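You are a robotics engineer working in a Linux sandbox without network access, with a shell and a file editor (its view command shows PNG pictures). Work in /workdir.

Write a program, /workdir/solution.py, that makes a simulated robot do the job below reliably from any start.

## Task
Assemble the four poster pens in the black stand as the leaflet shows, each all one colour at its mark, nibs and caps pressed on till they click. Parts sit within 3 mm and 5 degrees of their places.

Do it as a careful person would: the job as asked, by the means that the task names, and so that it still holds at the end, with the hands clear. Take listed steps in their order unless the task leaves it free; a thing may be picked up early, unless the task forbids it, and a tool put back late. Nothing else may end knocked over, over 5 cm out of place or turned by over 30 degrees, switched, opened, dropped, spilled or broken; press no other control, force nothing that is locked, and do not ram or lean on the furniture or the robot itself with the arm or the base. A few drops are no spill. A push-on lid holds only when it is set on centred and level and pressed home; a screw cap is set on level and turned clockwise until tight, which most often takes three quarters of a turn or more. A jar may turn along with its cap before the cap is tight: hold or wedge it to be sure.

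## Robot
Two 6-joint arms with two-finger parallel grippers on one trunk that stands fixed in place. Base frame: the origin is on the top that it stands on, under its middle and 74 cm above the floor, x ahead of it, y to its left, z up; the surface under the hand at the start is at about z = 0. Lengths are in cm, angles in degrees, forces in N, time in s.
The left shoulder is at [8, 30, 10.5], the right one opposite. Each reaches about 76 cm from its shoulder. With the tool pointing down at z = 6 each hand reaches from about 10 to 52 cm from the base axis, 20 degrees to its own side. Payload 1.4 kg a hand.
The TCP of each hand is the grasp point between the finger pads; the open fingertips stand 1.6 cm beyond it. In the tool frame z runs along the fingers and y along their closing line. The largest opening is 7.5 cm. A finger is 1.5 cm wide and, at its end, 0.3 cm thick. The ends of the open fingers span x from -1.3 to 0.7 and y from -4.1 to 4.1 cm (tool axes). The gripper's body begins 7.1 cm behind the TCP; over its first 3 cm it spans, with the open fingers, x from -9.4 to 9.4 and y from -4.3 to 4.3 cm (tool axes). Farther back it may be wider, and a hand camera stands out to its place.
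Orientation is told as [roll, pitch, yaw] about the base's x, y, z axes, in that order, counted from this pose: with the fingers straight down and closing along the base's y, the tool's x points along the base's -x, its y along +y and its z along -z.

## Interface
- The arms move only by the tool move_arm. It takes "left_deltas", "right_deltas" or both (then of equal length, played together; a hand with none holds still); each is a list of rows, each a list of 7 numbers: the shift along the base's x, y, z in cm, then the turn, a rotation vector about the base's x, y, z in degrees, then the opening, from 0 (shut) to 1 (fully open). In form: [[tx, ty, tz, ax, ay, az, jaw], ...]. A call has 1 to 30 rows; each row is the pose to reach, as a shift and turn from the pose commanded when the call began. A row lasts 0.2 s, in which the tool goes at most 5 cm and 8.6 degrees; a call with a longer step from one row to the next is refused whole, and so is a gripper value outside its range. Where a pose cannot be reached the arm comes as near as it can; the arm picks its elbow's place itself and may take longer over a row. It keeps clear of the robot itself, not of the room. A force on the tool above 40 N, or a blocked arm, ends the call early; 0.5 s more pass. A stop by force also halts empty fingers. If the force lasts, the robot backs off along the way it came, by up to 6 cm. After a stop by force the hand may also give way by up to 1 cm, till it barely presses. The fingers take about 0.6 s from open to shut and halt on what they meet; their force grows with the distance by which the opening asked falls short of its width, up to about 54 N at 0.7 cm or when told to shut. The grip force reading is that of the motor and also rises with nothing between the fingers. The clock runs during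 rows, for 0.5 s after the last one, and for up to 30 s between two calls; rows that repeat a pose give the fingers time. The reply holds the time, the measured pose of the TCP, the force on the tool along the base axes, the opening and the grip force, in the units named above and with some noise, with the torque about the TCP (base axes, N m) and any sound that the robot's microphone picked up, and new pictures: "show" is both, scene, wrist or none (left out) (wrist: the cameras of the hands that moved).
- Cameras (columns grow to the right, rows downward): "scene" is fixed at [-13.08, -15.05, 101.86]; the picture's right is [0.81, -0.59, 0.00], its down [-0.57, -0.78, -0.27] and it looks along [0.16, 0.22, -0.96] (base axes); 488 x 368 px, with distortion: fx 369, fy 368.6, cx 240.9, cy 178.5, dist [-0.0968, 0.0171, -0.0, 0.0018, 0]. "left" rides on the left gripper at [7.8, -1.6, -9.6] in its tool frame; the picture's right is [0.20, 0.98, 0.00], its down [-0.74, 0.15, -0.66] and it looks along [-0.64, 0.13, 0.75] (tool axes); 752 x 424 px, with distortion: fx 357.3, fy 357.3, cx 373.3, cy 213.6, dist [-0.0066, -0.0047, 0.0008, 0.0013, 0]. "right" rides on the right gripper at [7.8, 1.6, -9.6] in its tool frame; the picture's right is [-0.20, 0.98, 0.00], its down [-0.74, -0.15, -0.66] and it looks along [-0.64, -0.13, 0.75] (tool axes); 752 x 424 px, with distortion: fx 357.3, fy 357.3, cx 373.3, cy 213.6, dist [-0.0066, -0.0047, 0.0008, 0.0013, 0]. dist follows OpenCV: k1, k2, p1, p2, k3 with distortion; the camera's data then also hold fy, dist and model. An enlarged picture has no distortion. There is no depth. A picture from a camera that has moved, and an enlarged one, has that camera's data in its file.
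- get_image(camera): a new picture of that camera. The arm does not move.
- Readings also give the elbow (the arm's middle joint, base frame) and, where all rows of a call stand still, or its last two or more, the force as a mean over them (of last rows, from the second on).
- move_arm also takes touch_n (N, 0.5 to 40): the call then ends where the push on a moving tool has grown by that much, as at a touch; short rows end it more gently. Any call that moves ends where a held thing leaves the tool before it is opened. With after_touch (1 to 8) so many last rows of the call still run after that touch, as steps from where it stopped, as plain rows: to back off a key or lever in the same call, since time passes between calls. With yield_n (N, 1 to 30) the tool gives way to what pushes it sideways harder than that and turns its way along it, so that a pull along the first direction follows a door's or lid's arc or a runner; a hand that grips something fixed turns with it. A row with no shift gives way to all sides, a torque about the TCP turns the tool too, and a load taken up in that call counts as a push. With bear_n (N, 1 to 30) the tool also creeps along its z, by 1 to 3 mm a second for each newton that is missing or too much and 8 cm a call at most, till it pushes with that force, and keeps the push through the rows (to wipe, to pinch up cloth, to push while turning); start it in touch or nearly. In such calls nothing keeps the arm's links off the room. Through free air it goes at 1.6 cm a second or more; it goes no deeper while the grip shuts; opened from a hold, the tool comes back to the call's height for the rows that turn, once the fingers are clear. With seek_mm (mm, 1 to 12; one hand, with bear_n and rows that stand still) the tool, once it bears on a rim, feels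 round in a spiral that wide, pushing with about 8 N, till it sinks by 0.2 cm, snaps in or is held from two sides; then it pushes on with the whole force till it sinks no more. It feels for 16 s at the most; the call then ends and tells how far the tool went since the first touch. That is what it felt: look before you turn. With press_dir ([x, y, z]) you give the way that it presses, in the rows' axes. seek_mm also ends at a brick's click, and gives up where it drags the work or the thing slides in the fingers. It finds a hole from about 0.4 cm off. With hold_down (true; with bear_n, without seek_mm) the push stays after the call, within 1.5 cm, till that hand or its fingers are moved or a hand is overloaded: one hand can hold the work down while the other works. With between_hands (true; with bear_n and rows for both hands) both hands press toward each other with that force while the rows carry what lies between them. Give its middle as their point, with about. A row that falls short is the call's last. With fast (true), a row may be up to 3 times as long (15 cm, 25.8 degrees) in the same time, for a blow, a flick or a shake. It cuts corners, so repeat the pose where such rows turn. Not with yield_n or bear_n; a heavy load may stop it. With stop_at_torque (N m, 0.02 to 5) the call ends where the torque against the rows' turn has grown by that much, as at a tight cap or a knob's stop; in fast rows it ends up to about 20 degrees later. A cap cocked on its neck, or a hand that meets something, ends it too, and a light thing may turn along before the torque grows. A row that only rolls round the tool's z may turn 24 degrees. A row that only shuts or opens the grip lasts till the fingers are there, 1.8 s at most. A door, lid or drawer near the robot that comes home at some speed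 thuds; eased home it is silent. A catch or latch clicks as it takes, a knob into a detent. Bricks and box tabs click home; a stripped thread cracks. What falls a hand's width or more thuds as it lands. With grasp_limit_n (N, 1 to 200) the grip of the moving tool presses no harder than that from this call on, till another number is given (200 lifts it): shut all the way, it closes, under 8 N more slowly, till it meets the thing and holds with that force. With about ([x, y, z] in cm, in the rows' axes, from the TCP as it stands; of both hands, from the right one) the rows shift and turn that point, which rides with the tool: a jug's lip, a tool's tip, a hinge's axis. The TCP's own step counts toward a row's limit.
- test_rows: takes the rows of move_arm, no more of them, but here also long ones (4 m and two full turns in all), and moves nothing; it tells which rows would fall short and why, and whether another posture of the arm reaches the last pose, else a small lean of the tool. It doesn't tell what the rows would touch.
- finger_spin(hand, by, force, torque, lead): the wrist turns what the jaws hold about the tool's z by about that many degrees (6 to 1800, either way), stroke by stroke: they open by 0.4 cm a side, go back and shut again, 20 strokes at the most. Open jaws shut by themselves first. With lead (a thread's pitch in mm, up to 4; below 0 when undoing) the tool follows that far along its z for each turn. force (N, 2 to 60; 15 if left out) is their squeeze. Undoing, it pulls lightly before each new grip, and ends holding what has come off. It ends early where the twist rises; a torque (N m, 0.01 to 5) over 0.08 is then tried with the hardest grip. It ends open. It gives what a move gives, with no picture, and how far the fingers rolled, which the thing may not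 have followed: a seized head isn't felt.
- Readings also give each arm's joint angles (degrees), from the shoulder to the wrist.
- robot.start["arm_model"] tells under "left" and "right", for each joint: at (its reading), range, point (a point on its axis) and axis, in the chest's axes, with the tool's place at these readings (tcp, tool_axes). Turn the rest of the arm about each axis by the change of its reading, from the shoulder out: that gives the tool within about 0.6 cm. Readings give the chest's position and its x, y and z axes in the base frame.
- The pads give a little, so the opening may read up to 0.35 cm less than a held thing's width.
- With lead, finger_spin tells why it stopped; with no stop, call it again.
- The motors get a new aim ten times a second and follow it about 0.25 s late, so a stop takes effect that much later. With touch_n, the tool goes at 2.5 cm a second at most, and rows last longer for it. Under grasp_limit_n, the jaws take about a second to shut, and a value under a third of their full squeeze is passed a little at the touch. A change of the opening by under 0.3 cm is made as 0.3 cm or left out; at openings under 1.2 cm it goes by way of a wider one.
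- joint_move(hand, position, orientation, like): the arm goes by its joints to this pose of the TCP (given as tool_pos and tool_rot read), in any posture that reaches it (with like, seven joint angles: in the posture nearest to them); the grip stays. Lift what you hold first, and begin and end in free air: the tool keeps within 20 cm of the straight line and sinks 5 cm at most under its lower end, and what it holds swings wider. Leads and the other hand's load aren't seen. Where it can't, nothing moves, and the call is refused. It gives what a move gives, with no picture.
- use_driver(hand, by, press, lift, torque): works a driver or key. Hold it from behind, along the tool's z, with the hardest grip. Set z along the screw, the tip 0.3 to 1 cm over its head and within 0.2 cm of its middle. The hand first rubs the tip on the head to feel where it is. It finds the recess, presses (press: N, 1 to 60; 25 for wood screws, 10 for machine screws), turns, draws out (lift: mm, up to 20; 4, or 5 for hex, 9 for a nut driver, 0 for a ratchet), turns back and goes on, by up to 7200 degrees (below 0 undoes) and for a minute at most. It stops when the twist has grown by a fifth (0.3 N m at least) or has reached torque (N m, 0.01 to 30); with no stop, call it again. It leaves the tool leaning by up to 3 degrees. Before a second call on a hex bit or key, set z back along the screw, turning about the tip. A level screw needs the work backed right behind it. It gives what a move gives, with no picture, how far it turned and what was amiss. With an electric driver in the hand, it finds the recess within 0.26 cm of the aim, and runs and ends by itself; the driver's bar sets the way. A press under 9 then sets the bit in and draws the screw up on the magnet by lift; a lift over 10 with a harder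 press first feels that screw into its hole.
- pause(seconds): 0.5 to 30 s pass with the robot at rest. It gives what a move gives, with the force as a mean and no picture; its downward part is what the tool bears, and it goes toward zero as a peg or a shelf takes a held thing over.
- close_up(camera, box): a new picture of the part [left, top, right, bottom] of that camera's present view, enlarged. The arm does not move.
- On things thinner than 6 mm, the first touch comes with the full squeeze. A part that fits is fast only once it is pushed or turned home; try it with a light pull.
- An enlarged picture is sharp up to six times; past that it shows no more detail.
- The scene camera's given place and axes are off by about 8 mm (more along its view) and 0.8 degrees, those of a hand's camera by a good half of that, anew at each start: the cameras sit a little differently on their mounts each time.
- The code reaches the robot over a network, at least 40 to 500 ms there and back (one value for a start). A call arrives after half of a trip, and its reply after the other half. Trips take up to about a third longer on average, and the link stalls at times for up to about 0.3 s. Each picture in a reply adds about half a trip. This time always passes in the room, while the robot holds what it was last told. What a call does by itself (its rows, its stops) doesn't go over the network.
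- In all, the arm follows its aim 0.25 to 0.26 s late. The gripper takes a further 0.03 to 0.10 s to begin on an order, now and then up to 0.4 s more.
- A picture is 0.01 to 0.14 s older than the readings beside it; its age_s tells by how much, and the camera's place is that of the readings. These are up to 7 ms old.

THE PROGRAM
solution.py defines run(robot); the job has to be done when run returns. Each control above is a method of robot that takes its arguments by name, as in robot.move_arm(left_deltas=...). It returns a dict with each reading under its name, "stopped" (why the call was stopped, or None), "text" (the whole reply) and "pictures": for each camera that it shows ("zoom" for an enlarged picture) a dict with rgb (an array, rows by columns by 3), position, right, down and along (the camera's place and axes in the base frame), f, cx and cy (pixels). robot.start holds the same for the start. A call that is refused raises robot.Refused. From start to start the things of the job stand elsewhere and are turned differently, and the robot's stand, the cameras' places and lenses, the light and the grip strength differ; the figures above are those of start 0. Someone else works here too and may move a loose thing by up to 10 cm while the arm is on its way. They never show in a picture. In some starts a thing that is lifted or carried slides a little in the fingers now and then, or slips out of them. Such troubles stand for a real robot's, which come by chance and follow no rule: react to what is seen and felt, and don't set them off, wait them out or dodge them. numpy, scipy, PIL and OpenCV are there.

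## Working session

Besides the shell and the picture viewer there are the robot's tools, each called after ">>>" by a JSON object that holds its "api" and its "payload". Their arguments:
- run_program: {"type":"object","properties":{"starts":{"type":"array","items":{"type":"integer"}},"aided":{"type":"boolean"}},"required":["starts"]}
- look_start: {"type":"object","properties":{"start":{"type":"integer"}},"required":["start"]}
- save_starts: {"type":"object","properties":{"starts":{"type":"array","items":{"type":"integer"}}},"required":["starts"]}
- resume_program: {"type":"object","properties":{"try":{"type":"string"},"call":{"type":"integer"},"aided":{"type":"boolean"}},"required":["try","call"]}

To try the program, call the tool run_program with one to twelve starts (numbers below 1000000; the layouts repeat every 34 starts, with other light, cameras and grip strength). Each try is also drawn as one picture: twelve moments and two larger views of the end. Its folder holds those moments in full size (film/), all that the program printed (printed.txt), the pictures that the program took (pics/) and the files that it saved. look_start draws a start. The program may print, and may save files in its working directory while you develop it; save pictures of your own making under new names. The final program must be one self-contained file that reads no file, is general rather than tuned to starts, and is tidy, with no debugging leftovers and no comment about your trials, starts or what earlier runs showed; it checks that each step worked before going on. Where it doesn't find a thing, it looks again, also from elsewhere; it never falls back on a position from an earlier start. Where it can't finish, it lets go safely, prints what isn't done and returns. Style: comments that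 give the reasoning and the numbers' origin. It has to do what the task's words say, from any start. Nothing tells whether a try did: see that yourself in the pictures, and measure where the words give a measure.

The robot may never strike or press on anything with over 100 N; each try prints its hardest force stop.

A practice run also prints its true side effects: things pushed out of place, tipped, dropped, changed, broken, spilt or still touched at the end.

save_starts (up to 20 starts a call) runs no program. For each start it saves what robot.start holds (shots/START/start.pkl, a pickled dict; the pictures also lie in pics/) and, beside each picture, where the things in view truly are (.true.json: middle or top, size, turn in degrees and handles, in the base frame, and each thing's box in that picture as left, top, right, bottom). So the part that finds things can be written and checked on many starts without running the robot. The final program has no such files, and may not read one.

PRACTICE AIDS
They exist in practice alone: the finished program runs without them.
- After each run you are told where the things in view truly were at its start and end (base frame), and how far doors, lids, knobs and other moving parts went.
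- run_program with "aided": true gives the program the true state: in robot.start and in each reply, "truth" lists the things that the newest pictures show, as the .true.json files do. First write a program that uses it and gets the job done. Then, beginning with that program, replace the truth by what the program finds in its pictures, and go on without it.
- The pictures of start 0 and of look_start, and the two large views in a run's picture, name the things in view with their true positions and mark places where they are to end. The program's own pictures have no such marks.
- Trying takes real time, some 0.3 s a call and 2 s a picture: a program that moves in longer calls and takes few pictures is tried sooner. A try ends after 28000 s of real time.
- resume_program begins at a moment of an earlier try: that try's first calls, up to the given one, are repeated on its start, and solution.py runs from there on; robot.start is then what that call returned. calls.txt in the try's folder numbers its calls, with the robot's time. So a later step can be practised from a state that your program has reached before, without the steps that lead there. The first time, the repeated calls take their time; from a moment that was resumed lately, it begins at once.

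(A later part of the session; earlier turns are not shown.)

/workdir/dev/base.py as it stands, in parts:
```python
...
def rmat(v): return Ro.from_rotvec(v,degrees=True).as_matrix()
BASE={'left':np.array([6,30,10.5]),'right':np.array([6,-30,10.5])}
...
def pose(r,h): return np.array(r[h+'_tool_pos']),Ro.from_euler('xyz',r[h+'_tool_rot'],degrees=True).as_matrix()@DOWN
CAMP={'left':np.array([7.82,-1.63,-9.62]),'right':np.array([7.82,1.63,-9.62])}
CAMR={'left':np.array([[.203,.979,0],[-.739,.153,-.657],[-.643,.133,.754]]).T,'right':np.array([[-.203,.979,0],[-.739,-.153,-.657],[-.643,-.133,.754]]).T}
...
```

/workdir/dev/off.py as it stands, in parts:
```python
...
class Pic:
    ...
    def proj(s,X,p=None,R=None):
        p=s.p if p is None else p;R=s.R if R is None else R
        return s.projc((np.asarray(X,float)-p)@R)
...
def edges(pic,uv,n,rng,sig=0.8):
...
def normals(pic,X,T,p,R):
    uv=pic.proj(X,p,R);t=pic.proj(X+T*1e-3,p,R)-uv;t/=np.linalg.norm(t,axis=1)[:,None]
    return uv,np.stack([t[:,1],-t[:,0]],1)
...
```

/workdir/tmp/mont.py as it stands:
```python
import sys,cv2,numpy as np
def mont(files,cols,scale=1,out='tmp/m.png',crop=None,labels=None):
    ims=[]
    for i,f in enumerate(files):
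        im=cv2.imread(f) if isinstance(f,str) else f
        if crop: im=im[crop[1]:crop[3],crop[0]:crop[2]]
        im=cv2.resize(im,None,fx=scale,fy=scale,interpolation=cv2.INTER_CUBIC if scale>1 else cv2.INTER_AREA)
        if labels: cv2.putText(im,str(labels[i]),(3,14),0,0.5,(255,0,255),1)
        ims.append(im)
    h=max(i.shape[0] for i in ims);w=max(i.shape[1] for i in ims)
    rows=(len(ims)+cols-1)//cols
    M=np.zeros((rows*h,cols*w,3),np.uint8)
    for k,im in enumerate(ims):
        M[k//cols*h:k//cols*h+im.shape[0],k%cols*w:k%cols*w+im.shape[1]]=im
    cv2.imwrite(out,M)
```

>>> {"api": "run_program", "payload": {"starts": [17]}}

```text
start 17: the program ran to its end; ended at 179 s after 211 calls; force stops 0; side effects: none; picture: runs/007_start17/film.png
truly, at the start (base frame, cm): iron pen stand middle [15.5, 12.7, 1.9], turned -150.0 degrees; red pen barrel middle [21.6, 33.0, 5.2], turned -90.0 degrees; red ink core middle [16.4, 38.0, 4.6], turned -90.0 degrees; yellow pen barrel middle [21.6, 43.0, 5.2], turned -90.0 degrees; yellow ink core middle [16.4, 28.0, 4.6], turned -90.0 degrees; green pen barrel middle [21.6, 28.0, 5.2], turned -90.0 degrees; blue pen barrel middle [21.6, 38.0, 5.2], turned -90.0 degrees; blue ink core middle [16.4, 33.0, 4.6], turned -90.0 degrees; red pen nib middle [12.3, -19.6, 0.7], turned -138.0 degrees; red pen cap middle [21.6, -4.0, 3.4], turned -90.0 degrees; yellow pen nib middle [16.4, -9.0, 2.7], turned -90.0 degrees; yellow pen cap middle [21.6, -14.0, 3.4], turned -90.0 degrees; green pen nib middle [16.4, -4.0, 2.7], turned -90.0 degrees; green pen cap middle [21.6, -19.0, 3.4], turned -90.0 degrees; blue pen nib middle [16.4, -14.0, 2.7], turned -90.0 degrees; blue pen cap middle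 [21.6, -9.0, 3.4], turned -90.0 degrees
truly, at the end (base frame, cm): iron pen stand middle [15.5, 12.7, 1.9], turned -150.0 degrees; red pen barrel middle [21.6, 33.0, 5.2], turned -90.0 degrees; red ink core middle [16.4, 38.0, 4.6], turned -90.0 degrees; yellow pen barrel middle [21.6, 43.0, 5.2], turned -90.0 degrees; yellow ink core middle [16.4, 28.0, 4.6], turned -90.0 degrees; green pen barrel middle [21.6, 28.0, 5.2], turned -90.0 degrees; green ink core middle [16.4, 43.0, 4.6], turned -90.0 degrees; blue pen barrel middle [21.6, 38.0, 5.2], turned -90.0 degrees; blue ink core middle [16.4, 33.0, 4.6], turned -90.0 degrees; red pen nib middle [12.3, -19.6, 0.7], turned -138.0 degrees; red pen cap middle [21.6, -4.0, 3.4], turned -90.0 degrees; yellow pen nib middle [16.4, -9.0, 2.7], turned -90.0 degrees; yellow pen cap middle [21.6, -14.0, 3.4], turned -90.0 degrees; green pen nib middle [16.4, -4.0, 2.7], turned -90.0 degrees; green pen cap middle [21.6, -19.0, 3.4], turned -90.0 degrees; blue pen nib middle [16.4, -14.0, 2.7], turned -90.0 degrees
0.01, 0.01, -0.01]
1.8 [ 30.   -24.96   1.99] [-0.06  0.36  0.09 -0.24 -0.06 -0.04] [0.1, -0.3, 0.6] [0.31, -0.09, 0.42] [0.02, 0.03, -0.01]
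1.4 [ 29.97 -25.02   1.57] [ 0.07  0.44 -0.05 -0.18 -0.06 -0.07] [-0.3, -0.5, -0.5] [-0.06, 0.32, 0.47] [-0.01, 0.01, 0.02]
1.0 [ 29.99 -25.     1.52] [ 0.02  0.74  0.48 -1.01 -0.06 -0.12] [1.1, 0.7, 4.2] [0.59, -0.23, 4.66] [-0.02, 0.02, 0.0]
0.6 [ 29.99 -25.     1.5 ] [ 0.02  1.15  0.97 -1.9  -0.06 -0.12] [0.9, 0.2, 7.5] [0.63, -0.31, 7.86] [-0.03, 0.03, -0.01]
0.2 [ 29.99 -24.99   1.48] [ 0.05  1.67  1.34 -2.68 -0.15 -0.15] [0.4, -0.1, 11.4] [0.76, -0.45, 10.83] [-0.01, 0.07, 0.0]
-0.2 [ 29.99 -24.98   1.46] [ 0.03  2.09  1.81 -3.58 -0.15 -0.13] [2.7, -0.2, 14.6] [1.18, -0.24, 14.18] [-0.01, 0.06, 0.01]
-0.6 [ 30.   -24.94   1.43] [-0.05  2.5   2.29 -4.46 -0.15 -0.05] [0.5, -1.3, 17.4] [-0.02, -0.83, 16.62] [-0.06, 0.13, -0.01]
-1.0 [ 30.   -24.91   1.42] [-0.12  2.95  2.76 -5.38 -0.15 -0.08] [2.0, -1.8, 19.8] [0.64, -1.49, 19.87] [-0.04, 0.16, 0.02]
-1.4 [ 30.01 -24.92   1.4 ] [-0.08  3.41  3.2  -6.28 -0.15 -0.02] [0.2, -1.7, 22.3] [0.39, -1.57, 23.61] [-0.07, 0.16, 0.09]
-1.8 [ 29.99 -24.97   1.37] [ 0.02  3.86  3.62 -7.25 -0.16 -0.12] [0.6, -1.6, 26.3] [0.42, -1.29, 26.54] [-0.04, 0.16, 0.04]
-2.2 [ 29.88 -24.99   1.3 ] [ 0.04  4.36  3.86 -8.18 -0.2  -0.14] [-0.4, -2.4, 28.5] [0.33, -1.22, 28.44] [-0.04, 0.17, 0.02]
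-2.6 [ 29.78 -24.98   1.16] [ 0.01  4.67  4.12 -9.05 -0.25 -0.11] [0.8, -1.6, 29.8] [0.66, -2.23, 30.92] [-0.05, 0.16, -0.02]
-3.0 [ 29.73 -25.02   1.03] [ 0.1   4.93  4.48 -9.96 -0.3  -0.2 ] [0.7, -1.6, 33.2] [0.42, -1.79, 33.08] [-0.05, 0.15, 0.0]
-2.6 [ 29.76 -25.     1.16] [ 0.1   4.73  4.05 -9.02 -0.35 -0.2 ] [0.2, -1.4, 30.7] [0.17, -1.74, 30.06] [-0.02, 0.18, 0.01]
-1.8 [ 29.95 -25.01   1.37] [ 0.24  4.09  3.37 -7.07 -0.44 -0.34] [1.3, -1.4, 26.0] [1.21, -1.32, 25.76] [-0.01, 0.17, 0.03]
-1.0 [ 29.98 -24.98   1.42] [ 0.18  3.16  2.54 -5.21 -0.43 -0.28] [1.2, -0.6, 20.5] [0.98, -1.15, 20.85] [0.03, 0.15, 0.02]
-0.2 [ 29.98 -24.96   1.46] [ 0.14  2.24  1.65 -3.42 -0.43 -0.24] [0.2, -0.1, 14.7] [1.04, -0.93, 14.43] [-0.01, 0.08, 0.0]
0.6 [ 29.98 -24.97   1.5 ] [ 0.16  1.4   0.71 -1.63 -0.43 -0.26] [0.7, 0.1, 7.1] [0.1, -0.24, 7.06] [0.02, 0.03, 0.02]
1.4 [ 29.95 -25.     1.54] [ 0.18  0.48 -0.17 -0.04 -0.36 -0.28] [-0.4, -0.4, 0.1] [-1.02, -0.28, 0.21] [0.02, -0.01, 0.02]
2.2 [ 29.84 -25.01   1.96] [ 0.16 -0.23 -0.41  0.3  -0.36 -0.26] [0.1, -0.2, -0.5] [-0.98, -0.03, -0.84] [0.02, -0.01, -0.02]
```

```bash
cd /workdir; head -24 runs/007*/printed.txt; ls runs/007*/pics | grep png | tr '\n' ' '; python3 -c "
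import sys,glob;sys.path.insert(0,'tmp')
from mont import *
f=sorted(glob.glob('runs/007*/pics/*.png'))[3:]
mont([f[12+3*k+1] for k in range(8)],3,0.8,'tmp/m1.png',labels=[f[12+3*k+1][-12:] for k in range(8)])
mont([f[k] for k in (1,2,5,6,9,10)],2,1,'tmp/m2.png')
"
```

```text
5 7.5 0.0
7 5.6 0.1
9 3.8 0.1
11 1.9 0.1
13 0.0 42.0
15 7.5 0.1
61 7.5 0.0
62 5.6 0.1
63 3.8 0.2
64 1.9 0.1
65 0.0 41.7
66 7.5 0.0
J 0 [2.01 0.21 0.18 0.35 0.43 0.69 0.78 0.92 1.01 1.33 1.63 1.45 1.35 1.24 1.   0.89 0.68 0.49 0.26 0.27]
J 1 [1.47 0.53 0.53 0.48 0.56 0.5  0.48 0.97 0.99 1.38 1.3  1.31 1.3  1.27 1.28 0.98 0.86 0.63 0.66 0.43]
J 2 [ 1.64  0.07  0.06  0.16  0.65  0.71  0.65  0.92  1.16  1.65  1.84  1.79  1.43  1.47  1.46  1.21  0.7   0.76  0.13 -0.13]
J 3 [1.99 0.23 0.25 0.33 0.31 0.5  0.83 0.83 0.93 1.23 1.6  1.48 1.48 1.24 1.34 1.   0.98 0.96 0.37 0.22]
J 4 [1.92 0.28 0.28 0.3  0.3  0.53 1.   1.   1.43 1.41 1.41 1.41 1.41 1.41 1.2  1.2  0.69 0.69 0.69 0.18]
J 5 [1.78 0.52 0.59 0.44 0.48 0.77 0.8  1.28 1.28 1.57 1.57 1.57 1.53 1.52 1.26 1.26 1.07 0.83 0.62 0.47]
3.0 [ 29.95 -25.01   3.14] [ 0.03  0.33 -0.02 -0.2  -0.08 -0.13] [0.1, 0.6, 0.1] [-0.39, -0.07, 0.41] [0.01, -0.03, 0.01]
2.6 [ 29.92 -24.96   2.83] [-0.08  0.55 -0.03 -0.31 -0.06 -0.02] [-0.1, 0.2, 0.3] [-0.27, -0.44, 0.3] [-0.02, 0.04, 0.02]
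2.2 [ 29.98 -24.97   2.35] [-0.04  0.36 -0.01 -0.14 -0.06 -0.06] [0.4, -0.9, 0.9] [-0.01, -0.13, 0.71] [-0.01, 0.01, -0.01]
1.8 [ 30.   -24.96   1.99] [-0.06  0.36  0.09 -0.24 -0.06 -0.04] [0.1, -0.3, 0.6] [0.31, -0.09, 0.42] [0.02, 0.03, -0.01]
1.4 [ 29.97 -25.02   1.57] [ 0.07  0.44 -0.05 -0.18 -0.06 -0.07] [-0.3, -0.5, -0.5] [-0.06, 0.32, 0.47] [-0.01, 0.01, 0.02]
1.0 [ 29.99 -25.     1.52] [ 0.02  0.74  0.48 -1.01 -0.06 -0.12] [1.1, 0.7, 4.2] [0.59, -0.23, 4.66] [-0.02, 0.02, 0.0]
000_left.png 000_right.png 000_scene.png 005_right.png 006_right.png 007_zoom.png 008_right.png 009_zoom.png 010_right.png 012_zoom.png 013_right.png 014_zoom.png 015_right.png 016_zoom.png 017_right.png 019_zoom.png 022_right.png 023_zoom.png 024_zoom.png 028_right.png 029_zoom.png 030_zoom.png 033_right.png 034_zoom.png 035_zoom.png 038_right.png 039_zoom.png 040_zoom.png 044_right.png 045_zoom.png 046_zoom.png 049_right.png 050_zoom.png 051_zoom.png 055_right.png 056_zoom.png 057_zoom.png 060_right.png 061_zoom.png 062_zoom.png 069_left.png 070_left.png 071_left.png 073_left.png 074_left.png 075_left.png 
```

View /workdir/tmp/m1.png

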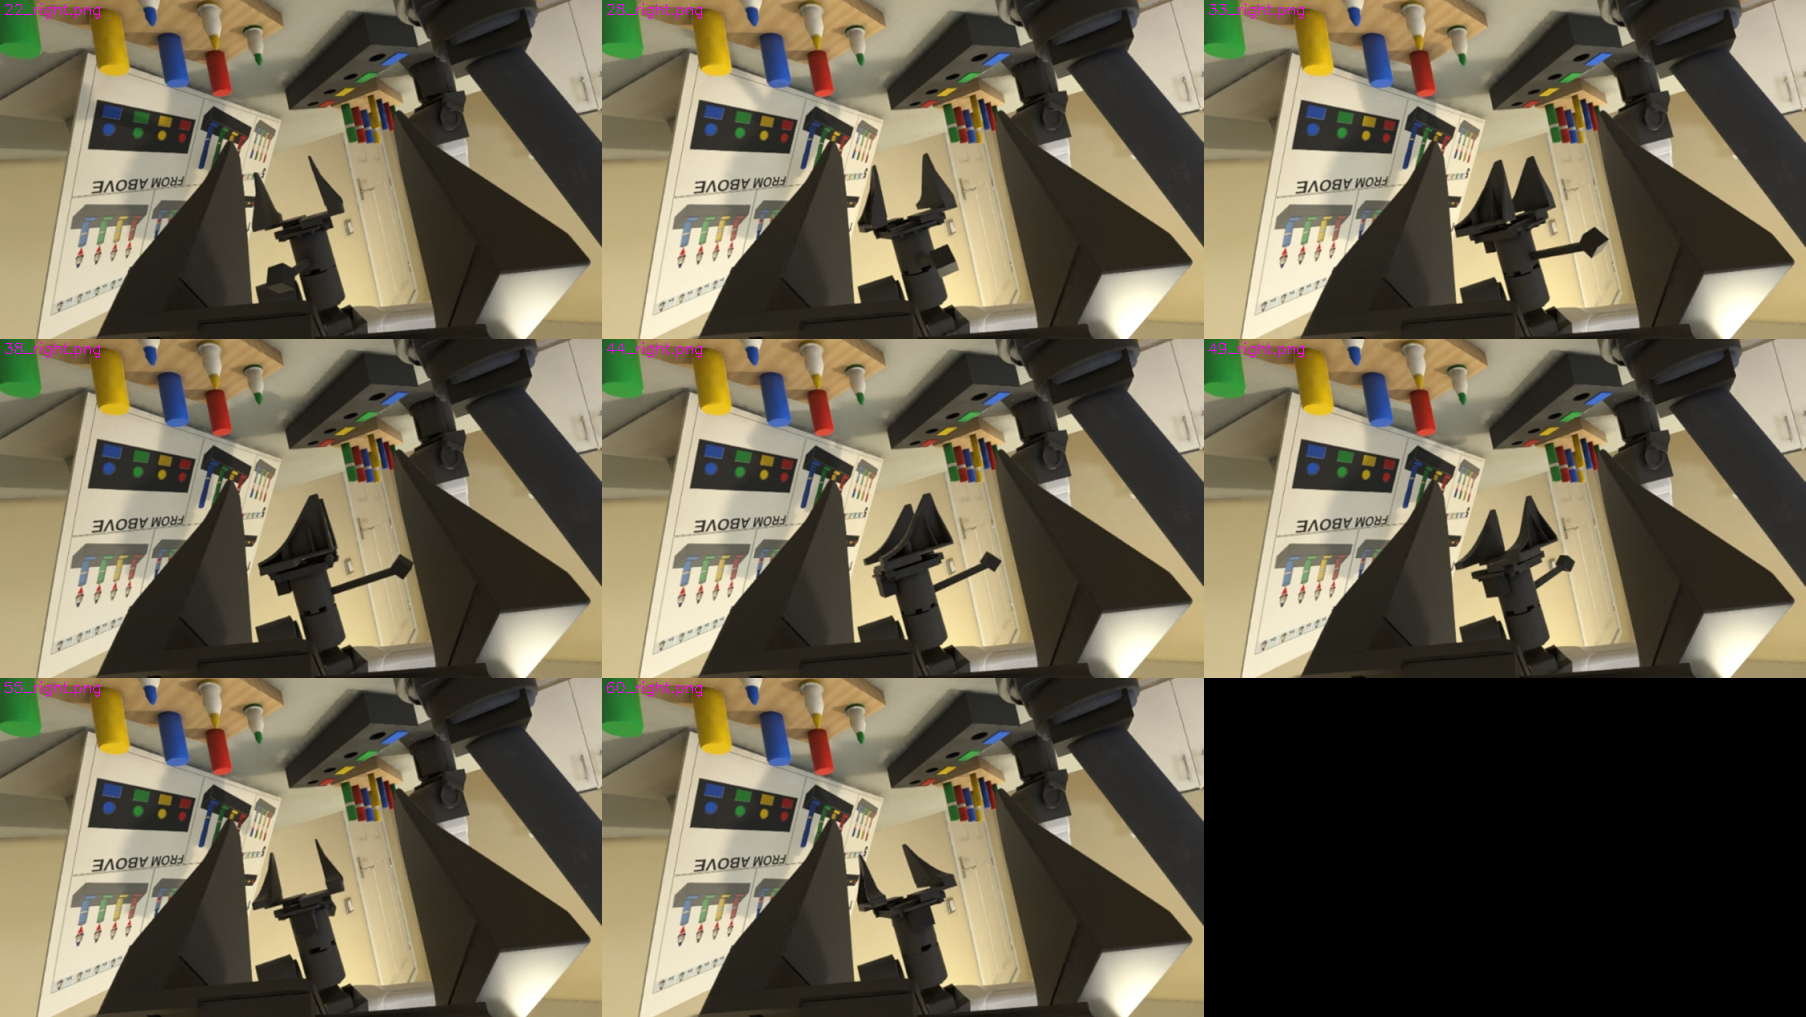

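View /workdir/tmp/m2.png

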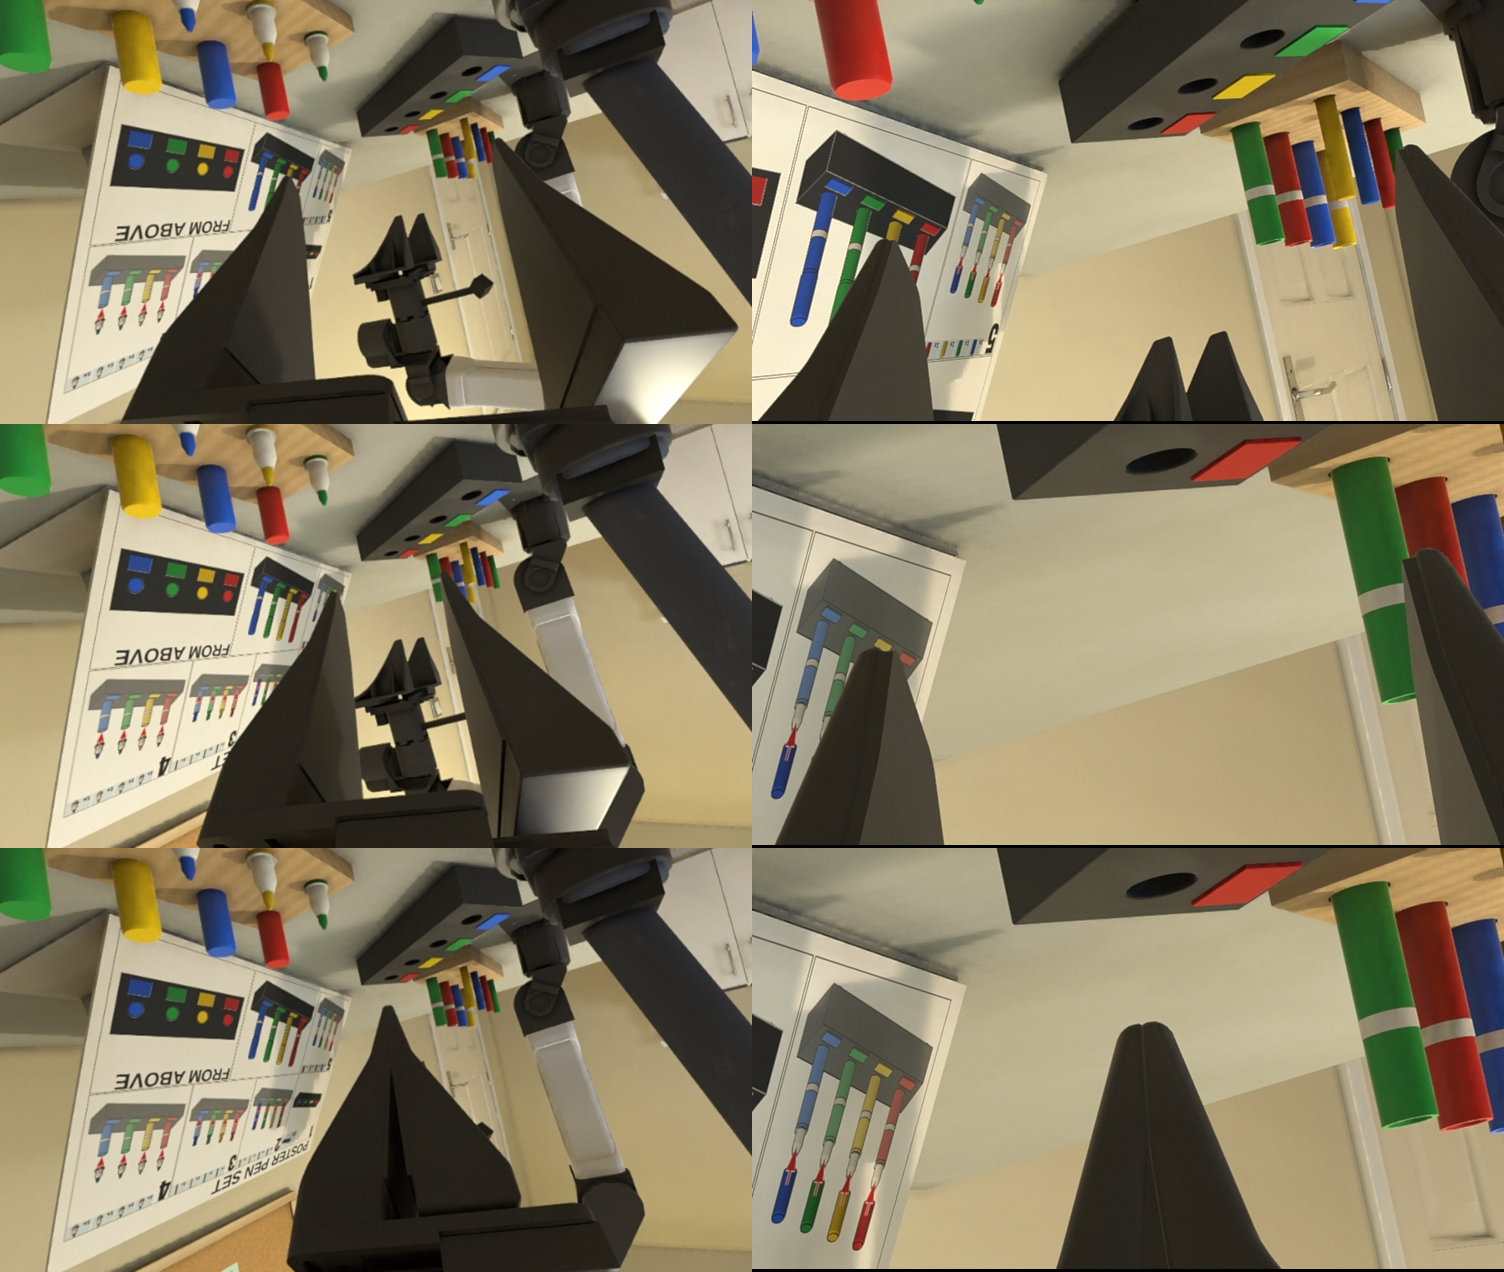

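```bash
cd /workdir; cat > tmp/hull.py <<'E'
exec(open('dev/off.py').read())
P='runs/007_start17/pics/'
L=pickle.load(open('runs/007_start17/log.pkl','rb'))
poses=[pose(l['r'],'left') for l in L if l['name']=='get_image' and 'left_tool_pos' in l['r']]
if not poses:
    poses=[]
    for i,l in enumerate(L):
        if l['name']=='get_image': poses.append(pose(L[i-1]['r'],'left'))
Z=[Pic(P+'%03d_zoom.png'%k) for k in (24,30,35,40,46,51,57,62)]
N=[Pic(P+'%03d_zoom.png'%k) for k in (23,29,34,39,45,50,56,61)]
masks=[];tips=[]
for z,(p,R) in zip(Z,poses):
    g=z.rgb.max(2);m=(g<110).astype(np.uint8)
    n,lab=cv2.connectedComponents(m);u=z.proj(p+R@[-4.4,0,-9]).astype(int)
    # component near the body
    ys,xs=np.nonzero(m[:, 280:520]);k=np.bincount(lab[-60:,300:560][m[-60:,300:560]>0]).argmax()
    masks.append((lab==k))
mont([(z.rgb[:,180:640,::-1]*np.where(m[:,180:640,None],1.8,.7)).clip(0,255).astype(np.uint8) for z,m in zip(Z,masks)],4,1,'tmp/m1.png')
E
python3 tmp/hull.py
```

```text
(no output)
```

View /workdir/tmp/m1.png

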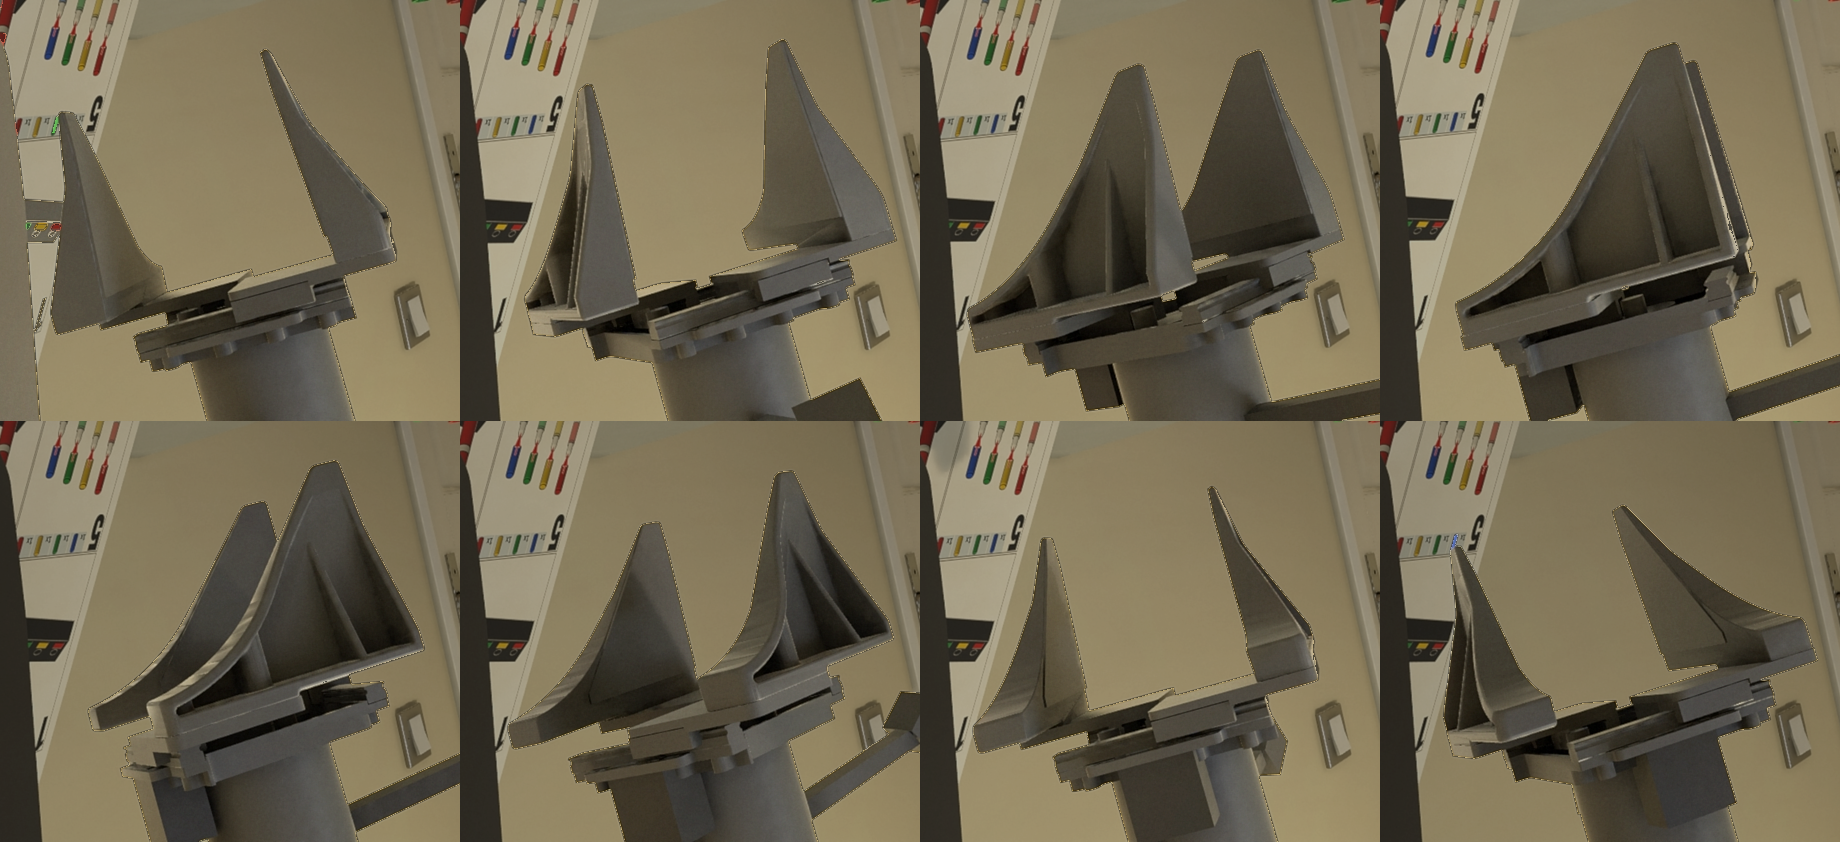

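```bash
cd /workdir; cat >> tmp/hull.py <<'E'
obs={0:[(66,112),(266,50)],1:[(127,85),(318,41)],2:[(211,65),(331,52)],3:[(282,44)],4:[(256,82),(325,41)],5:[(191,102),(325,50)],6:[(126,118),(293,66)],7:[(76,127),(240,86)]}
C=np.array([26,12,14.])
def W(x,k,X):
    p,R=poses[k];return (X@R.T+p-C)@rmat(x[3:6]).T+C+x[:3]
def res(x,assign):
    out=[]
    for k,o in obs.items():
        u=Z[k].proj(W(x,k,np.array([[x[6],-x[7],1.6],[x[6],x[7],1.6]])))
        o=np.array(o)+[180,0]
        if len(o)==1:
            c=W(x,k,np.array([[0,-3.9,0],[0,3.9,0]]));out+=list(u[np.argmin(np.linalg.norm(c-Z[k].p,axis=1))]-o[0])
        else: out+=list((u[np.argsort(u[:,0])]-o).ravel())
    return np.r_[out,(x[7]-3.9)*100]
r=least_squares(res,np.r_[np.zeros(7),3.9],args=(0,),loss='soft_l1');x=r.x;print(x,r.fun)
gx,gy,gz=np.arange(-11,11,.1),np.arange(-8,8,.1),np.arange(-19,2.5,.1)
G=np.stack(np.meshgrid(gx,gy,gz,indexing='ij'),-1).reshape(-1,3).astype(np.float32);keep=np.arange(len(G))
for k in range(8):
  for pic,m in ((N[k],N[k].rgb.max(2)<120),(Z[k],Z[k].rgb.max(2)<120)):
    m=cv2.dilate(m.astype(np.uint8),np.ones((3,3)))
    u=pic.proj(W(x,k,G[keep])).round().astype(int);ins=(u[:,0]>=0)&(u[:,1]>=0)&(u[:,0]<m.shape[1])&(u[:,1]<m.shape[0])
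    ok=np.ones(len(u),bool);ok[ins]=m[u[ins,1],u[ins,0]]>0;keep=keep[ok]
H=G[keep]
for z in np.r_[1.5,1,.5,0,np.arange(-1,-19,-1)]:
    s=H[abs(H[:,2]-z)<.06];a=s[(s[:,0]<2.2)]
    f=a[a[:,1]>3]
    cam=s[s[:,0]>=2.2]
    if len(a): print(z,'x %.1f %.1f y %.1f %.1f'%(a[:,0].min(),a[:,0].max(),a[:,1].min(),a[:,1].max()),'| cam x %.1f %.1f y %.1f %.1f'%(cam[:,0].min(),cam[:,0].max(),cam[:,1].min(),cam[:,1].max()) if len(cam) else '')
# tool-frame grid on the side view
ims=[]
for k,y in ((3,None),(4,None)):
    c=W(x,k,np.array([[0,-3.9,0],[0,3.9,0]]));y=[-3.9,3.9][np.argmin(np.linalg.norm(c-Z[k].p,axis=1))]
    X,Zz=np.meshgrid(np.arange(-11,3,.02),np.arange(-10,2.5,.02)[::-1])
    yy=np.sign(y)*(3.9+np.clip(-Zz,0,7)*0.3)
    u=Z[k].proj(W(x,k,np.stack([X,yy,Zz],-1))).astype(np.float32);im=cv2.remap((Z[k].rgb[...,::-1]*1.8).clip(0,255).astype(np.uint8),u[...,0],u[...,1],cv2.INTER_CUBIC)
    im[:,::50]=(0,255,0);im[25::50]=(0,255,0);im[:,550]=(0,0,255);im[125]=(0,0,255);ims.append(im)
mont(ims,2,1,'tmp/m1.png')
E
python3 tmp/hull.py
```

```text
[-0.56  0.15  0.47 -1.58 -7.98  1.21  0.05  3.9 ] [ 0.35 -0.34  0.39 -0.87 -1.73  0.23 -0.18 -0.52 -0.38  0.91 -0.7   0.2   0.7   0.92 -0.51  0.24  0.85 -0.54  0.14  0.33  0.51 -0.37  1.66 -0.56 -0.57  0.17  0.09 -0.14
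 -0.69  0.47  0.  ]
1.5 x -0.8 0.6 y -4.0 4.0 
1.0 x -1.3 0.6 y -4.2 4.1 
0.5 x -1.8 0.6 y -4.3 4.2 
0.0 x -2.2 0.7 y -4.4 4.3 
-1.0 x -3.2 0.7 y -4.6 4.6 
-2.0 x -4.1 0.8 y -5.0 4.9 
-3.0 x -5.2 0.9 y -5.4 5.4 
-4.0 x -6.7 1.1 y -5.9 5.9 
-5.0 x -9.6 1.1 y -6.4 6.4 
-6.0 x -9.9 1.1 y -6.3 6.2 
-7.0 x -10.4 0.5 y -5.9 6.0 
-8.0 x -9.9 0.5 y -4.3 4.2 
-9.0 x -9.7 -1.2 y -3.0 3.4 
-10.0 x -9.7 -1.6 y -3.0 2.8 | cam x 7.5 9.3 y -3.0 -0.7
-11.0 x -8.7 2.1 y -3.2 2.7 | cam x 2.2 10.1 y -3.2 -0.1
-12.0 x -7.5 2.1 y -2.7 2.8 | cam x 2.2 8.5 y -2.6 1.2
-13.0 x -7.5 0.5 y -2.7 2.8 
-14.0 x -7.5 -1.7 y -2.7 2.8 
-15.0 x -11.0 -1.7 y -2.8 2.8 
-16.0 x -11.0 -1.7 y -2.8 2.8 
-17.0 x -11.0 -1.6 y -2.7 2.7 
-18.0 x -11.0 -1.7 y -2.7 2.7 
```

View /workdir/tmp/m1.png

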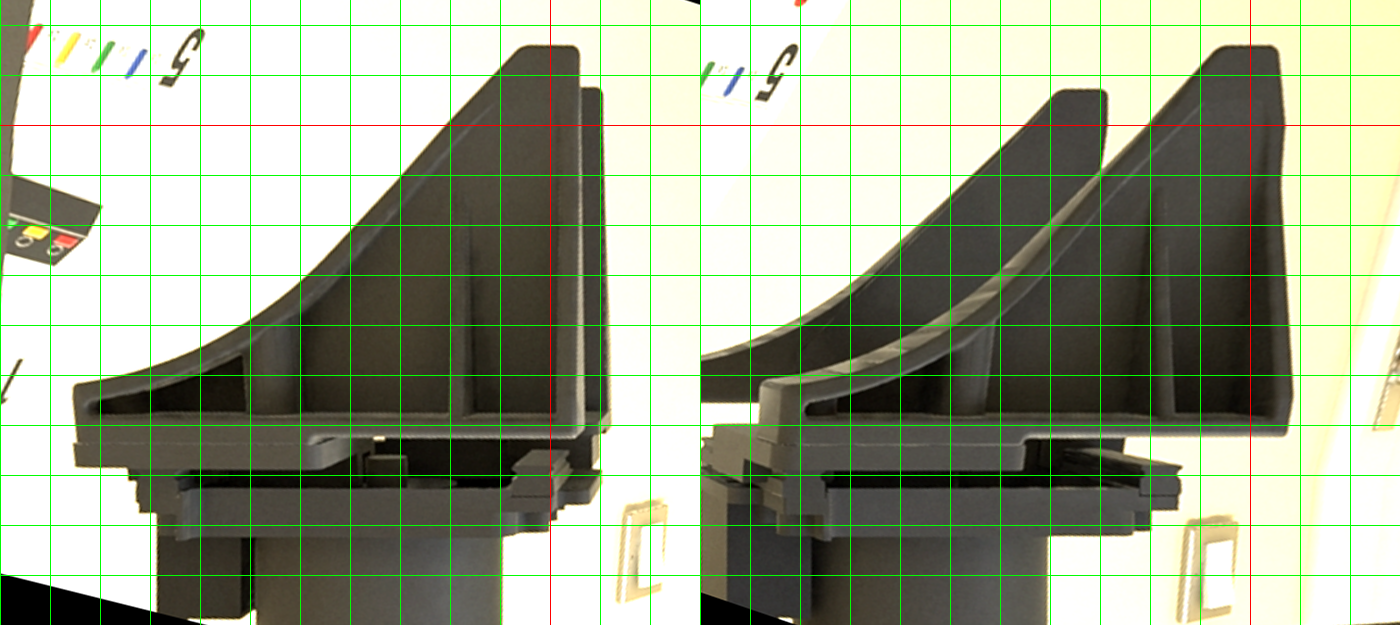

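```bash
cd /workdir; cat > tmp/fing.py <<'E'
exec(open('dev/off.py').read())
from scipy.sparse import lil_matrix
for h in CAMR:
    u,_,vt=np.linalg.svd(CAMR[h]);CAMR[h]=u@vt
ZK=np.array([1.6,1.45,1.0,0,-1,-1.5,-2,-3,-4,-5.])
g0=np.r_[[.15,.25,.33,.5,.68,.8,1.05,1.55,2.05,2.55],0.6,-0.65,0.93,0.0]
def contour(g,w,cam):
    T=g[:10];xf,xb,sl,inn=g[10:14];P=[];D=[];S=[]
    for s in (-1,1):
        z=np.r_[np.linspace(1.4,0,8),np.linspace(-.3,-4.8,16)]
        t=lambda z:np.interp(-z,-ZK,T)
        a=lambda z:np.c_[0*z+xf,s*(w/2+t(z)),z]
        P.append(a(z));D.append(a(z-.01)-a(z));S.append(np.tile([0,s,0],(len(z),1)))
        if w>1:
            z=np.r_[np.linspace(1.4,0,8),np.linspace(-.3,-2.4,8)]
            if s*cam[1]>w/2: a=lambda z:np.c_[0*z+xf,0*z+s*(w/2+inn),z]
            else: a=lambda z:np.c_[xb-sl*(1.6-z),0*z+s*(w/2+inn),z]
            P.append(a(z));D.append(a(z-.01)-a(z));S.append(np.tile([0,-s,0],(len(z),1)))
        P.append(np.array([[xf-.08,s*(w/2+y),1.58] for y in (.06,.1,.14)]));D.append(np.tile([0,.01,0],(3,1)));S.append(np.tile([0,0,1],(3,1)))
    return np.vstack(P),np.vstack(D),np.vstack(S)
def cam(h,e): return CAMP[h]+e[:3],rmat(e[3:])@CAMR[h]
def geo(pic,h,e,g,w):
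    X,D,S=contour(g,w,cam(h,e)[0]);uv,n=normals(pic,X,D*100,*cam(h,e))
    o=pic.proj(X+S*.01,*cam(h,e))-uv;n*=np.sign((o*n).sum(1))[:,None];return X,uv,n
sets=[]
for s in range(34):
    for h in BASE: sets.append((h,[(Pic(f'shots/{s}/pics/000_{h}.png'),7.5)]))
P='runs/007_start17/pics/'
sets.append(('right',[(Pic(P+a+'.png'),w) for a,w in [('006_right',7.5),('007_zoom',7.5),('008_right',5.61),('009_zoom',5.61),('010_right',3.78),('012_zoom',3.78),('013_right',1.89),('014_zoom',1.89),('015_right',0),('016_zoom',0)]]))
sets.append(('left',[(Pic(P+a+'_left.png'),w) for a,w in [('069',7.5),('070',5.61),('071',3.78),('073',1.89),('074',0)]]))
E=np.zeros((len(sets),6));g=g0.copy()
grid=np.stack(np.meshgrid(*[np.arange(-1.2,1.21,.12)]*3),-1).reshape(-1,3)
for i,(h,ps) in enumerate(sets):
    pic,w=ps[0];X,uv,n=geo(pic,h,E[i],g,w)
    L=cv2.GaussianBlur(np.log(pic.rgb.max(2)+20.).astype(np.float32),(0,0),2);gy,gx=np.gradient(L)
    U=pic.proj(X[None]-grid[:,None],*cam(h,E[i])).round().astype(int);U[...,0]=U[...,0].clip(0,751);U[...,1]=U[...,1].clip(0,423)
    sc=np.clip(gx[U[...,1],U[...,0]]*n[:,0]+gy[U[...,1],U[...,0]]*n[:,1],-.05,.08).mean(1);E[i,:3]=grid[sc.argmax()]
for rng in [5,4,3,2,2,1.5]:
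    O=[]
    for i,(h,ps) in enumerate(sets):
        for pic,w in ps:
            X,uv,n=geo(pic,h,E[i],g,w);off,s=edges(pic,uv,n,rng*pic.f/357);ok=s>4;O.append((i,h,pic,w,ok,(uv+n*off[:,None])[ok],n[ok]))
    def res(x):
        g=x[:14];E=x[14:].reshape(-1,6)
        return np.concatenate([((pic.proj(contour(g,w,cam(h,E[i])[0])[0][ok],*cam(h,E[i]))-u)*n).sum(1)*(357/pic.f)**.5 for i,h,pic,w,ok,u,n in O]+[(E/[.3,.3,.3,.3,.3,.3]).ravel()*.3,(g-g0)*np.r_[[1]*10,100,1,1,1]])
    x=np.r_[g,E.ravel()];m=len(res(x));J=lil_matrix((m,len(x)));a=0
    for i,h,pic,w,ok,u,n in O: J[a:a+len(u),:14]=1;J[a:a+len(u),14+6*i:20+6*i]=1;a+=len(u)
    for k in range(E.size): J[a+k,14+k]=1
    for k in range(14): J[a+E.size+k,k]=1
    r=least_squares(res,x,jac_sparsity=J,loss='soft_l1',f_scale=.4,max_nfev=12,x_scale='jac');g=r.x[:14];E=r.x[14:].reshape(-1,6)
    print(rng,np.round(g,3).tolist(),np.median(abs(r.fun)))
for k,h in enumerate(BASE): print(h,E[k:68:2].mean(0),E[k:68:2].std(0),abs(E[k:68:2]).max(0))
print(E[34:36],E[-2:])
ims=[]
for i,j in ((68,0),(68,5),(68,7),(69,3)):
    h,ps=sets[i];pic,w=ps[j];im=(pic.rgb[...,::-1]*1.5).clip(0,255).astype(np.uint8).copy()
    for u in geo(pic,h,E[i],g,w)[1]: cv2.circle(im,tuple((u*16).round().astype(int)),16,(255,0,255),-1,cv2.LINE_AA,4)
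    ims.append(im)
mont(ims,2,1,'tmp/m1.png')
E
time python3 tmp/fing.py
```

```text
5 [0.15, 0.224, 0.309, 0.482, 0.668, 0.816, 1.02, 1.433, 1.845, 2.265, 0.597, -0.813, 0.702, 0.005] 0.22560300200855604
4 [0.15, 0.234, 0.325, 0.498, 0.664, 0.82, 1.029, 1.439, 1.852, 2.253, 0.6, -0.809, 0.732, 0.019] 0.20094688626766816
3 [0.15, 0.244, 0.335, 0.506, 0.671, 0.824, 1.033, 1.441, 1.852, 2.253, 0.601, -0.806, 0.734, 0.024] 0.19648415234881683
2 [0.15, 0.274, 0.362, 0.535, 0.703, 0.853, 1.063, 1.472, 1.885, 2.289, 0.601, -0.787, 0.734, 0.043] 0.17611571288959024
2 [0.15, 0.288, 0.376, 0.549, 0.717, 0.869, 1.079, 1.489, 1.902, 2.307, 0.601, -0.783, 0.737, 0.051] 0.1684225164268989
1.5 [0.15, 0.292, 0.377, 0.552, 0.722, 0.877, 1.088, 1.5, 1.915, 2.322, 0.601, -0.749, 0.741, 0.045] 0.1539576824284302
left [-0.16 -0.01  0.02 -0.06  0.23 -0.15] [0.29 0.28 0.47 0.25 0.33 0.43] [0.76 0.77 1.21 0.56 0.79 1.61]
right [-0.07 -0.15 -0.08 -0.03  0.2   0.01] [0.37 0.27 0.43 0.34 0.26 0.3 ] [0.87 0.67 0.98 0.83 0.75 0.58]
[[-0.64  0.16  0.94 -0.13  0.41 -0.33]
 [-0.23 -0.67 -0.11 -0.04  0.05  0.2 ]] [[-0.2  -0.72 -0.12 -0.12 -0.03  0.04]
 [-0.62  0.21  0.92 -0.03  0.37 -0.14]]
real	1m5.120s
user	1m3.177s
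sys	0m1.461s
```

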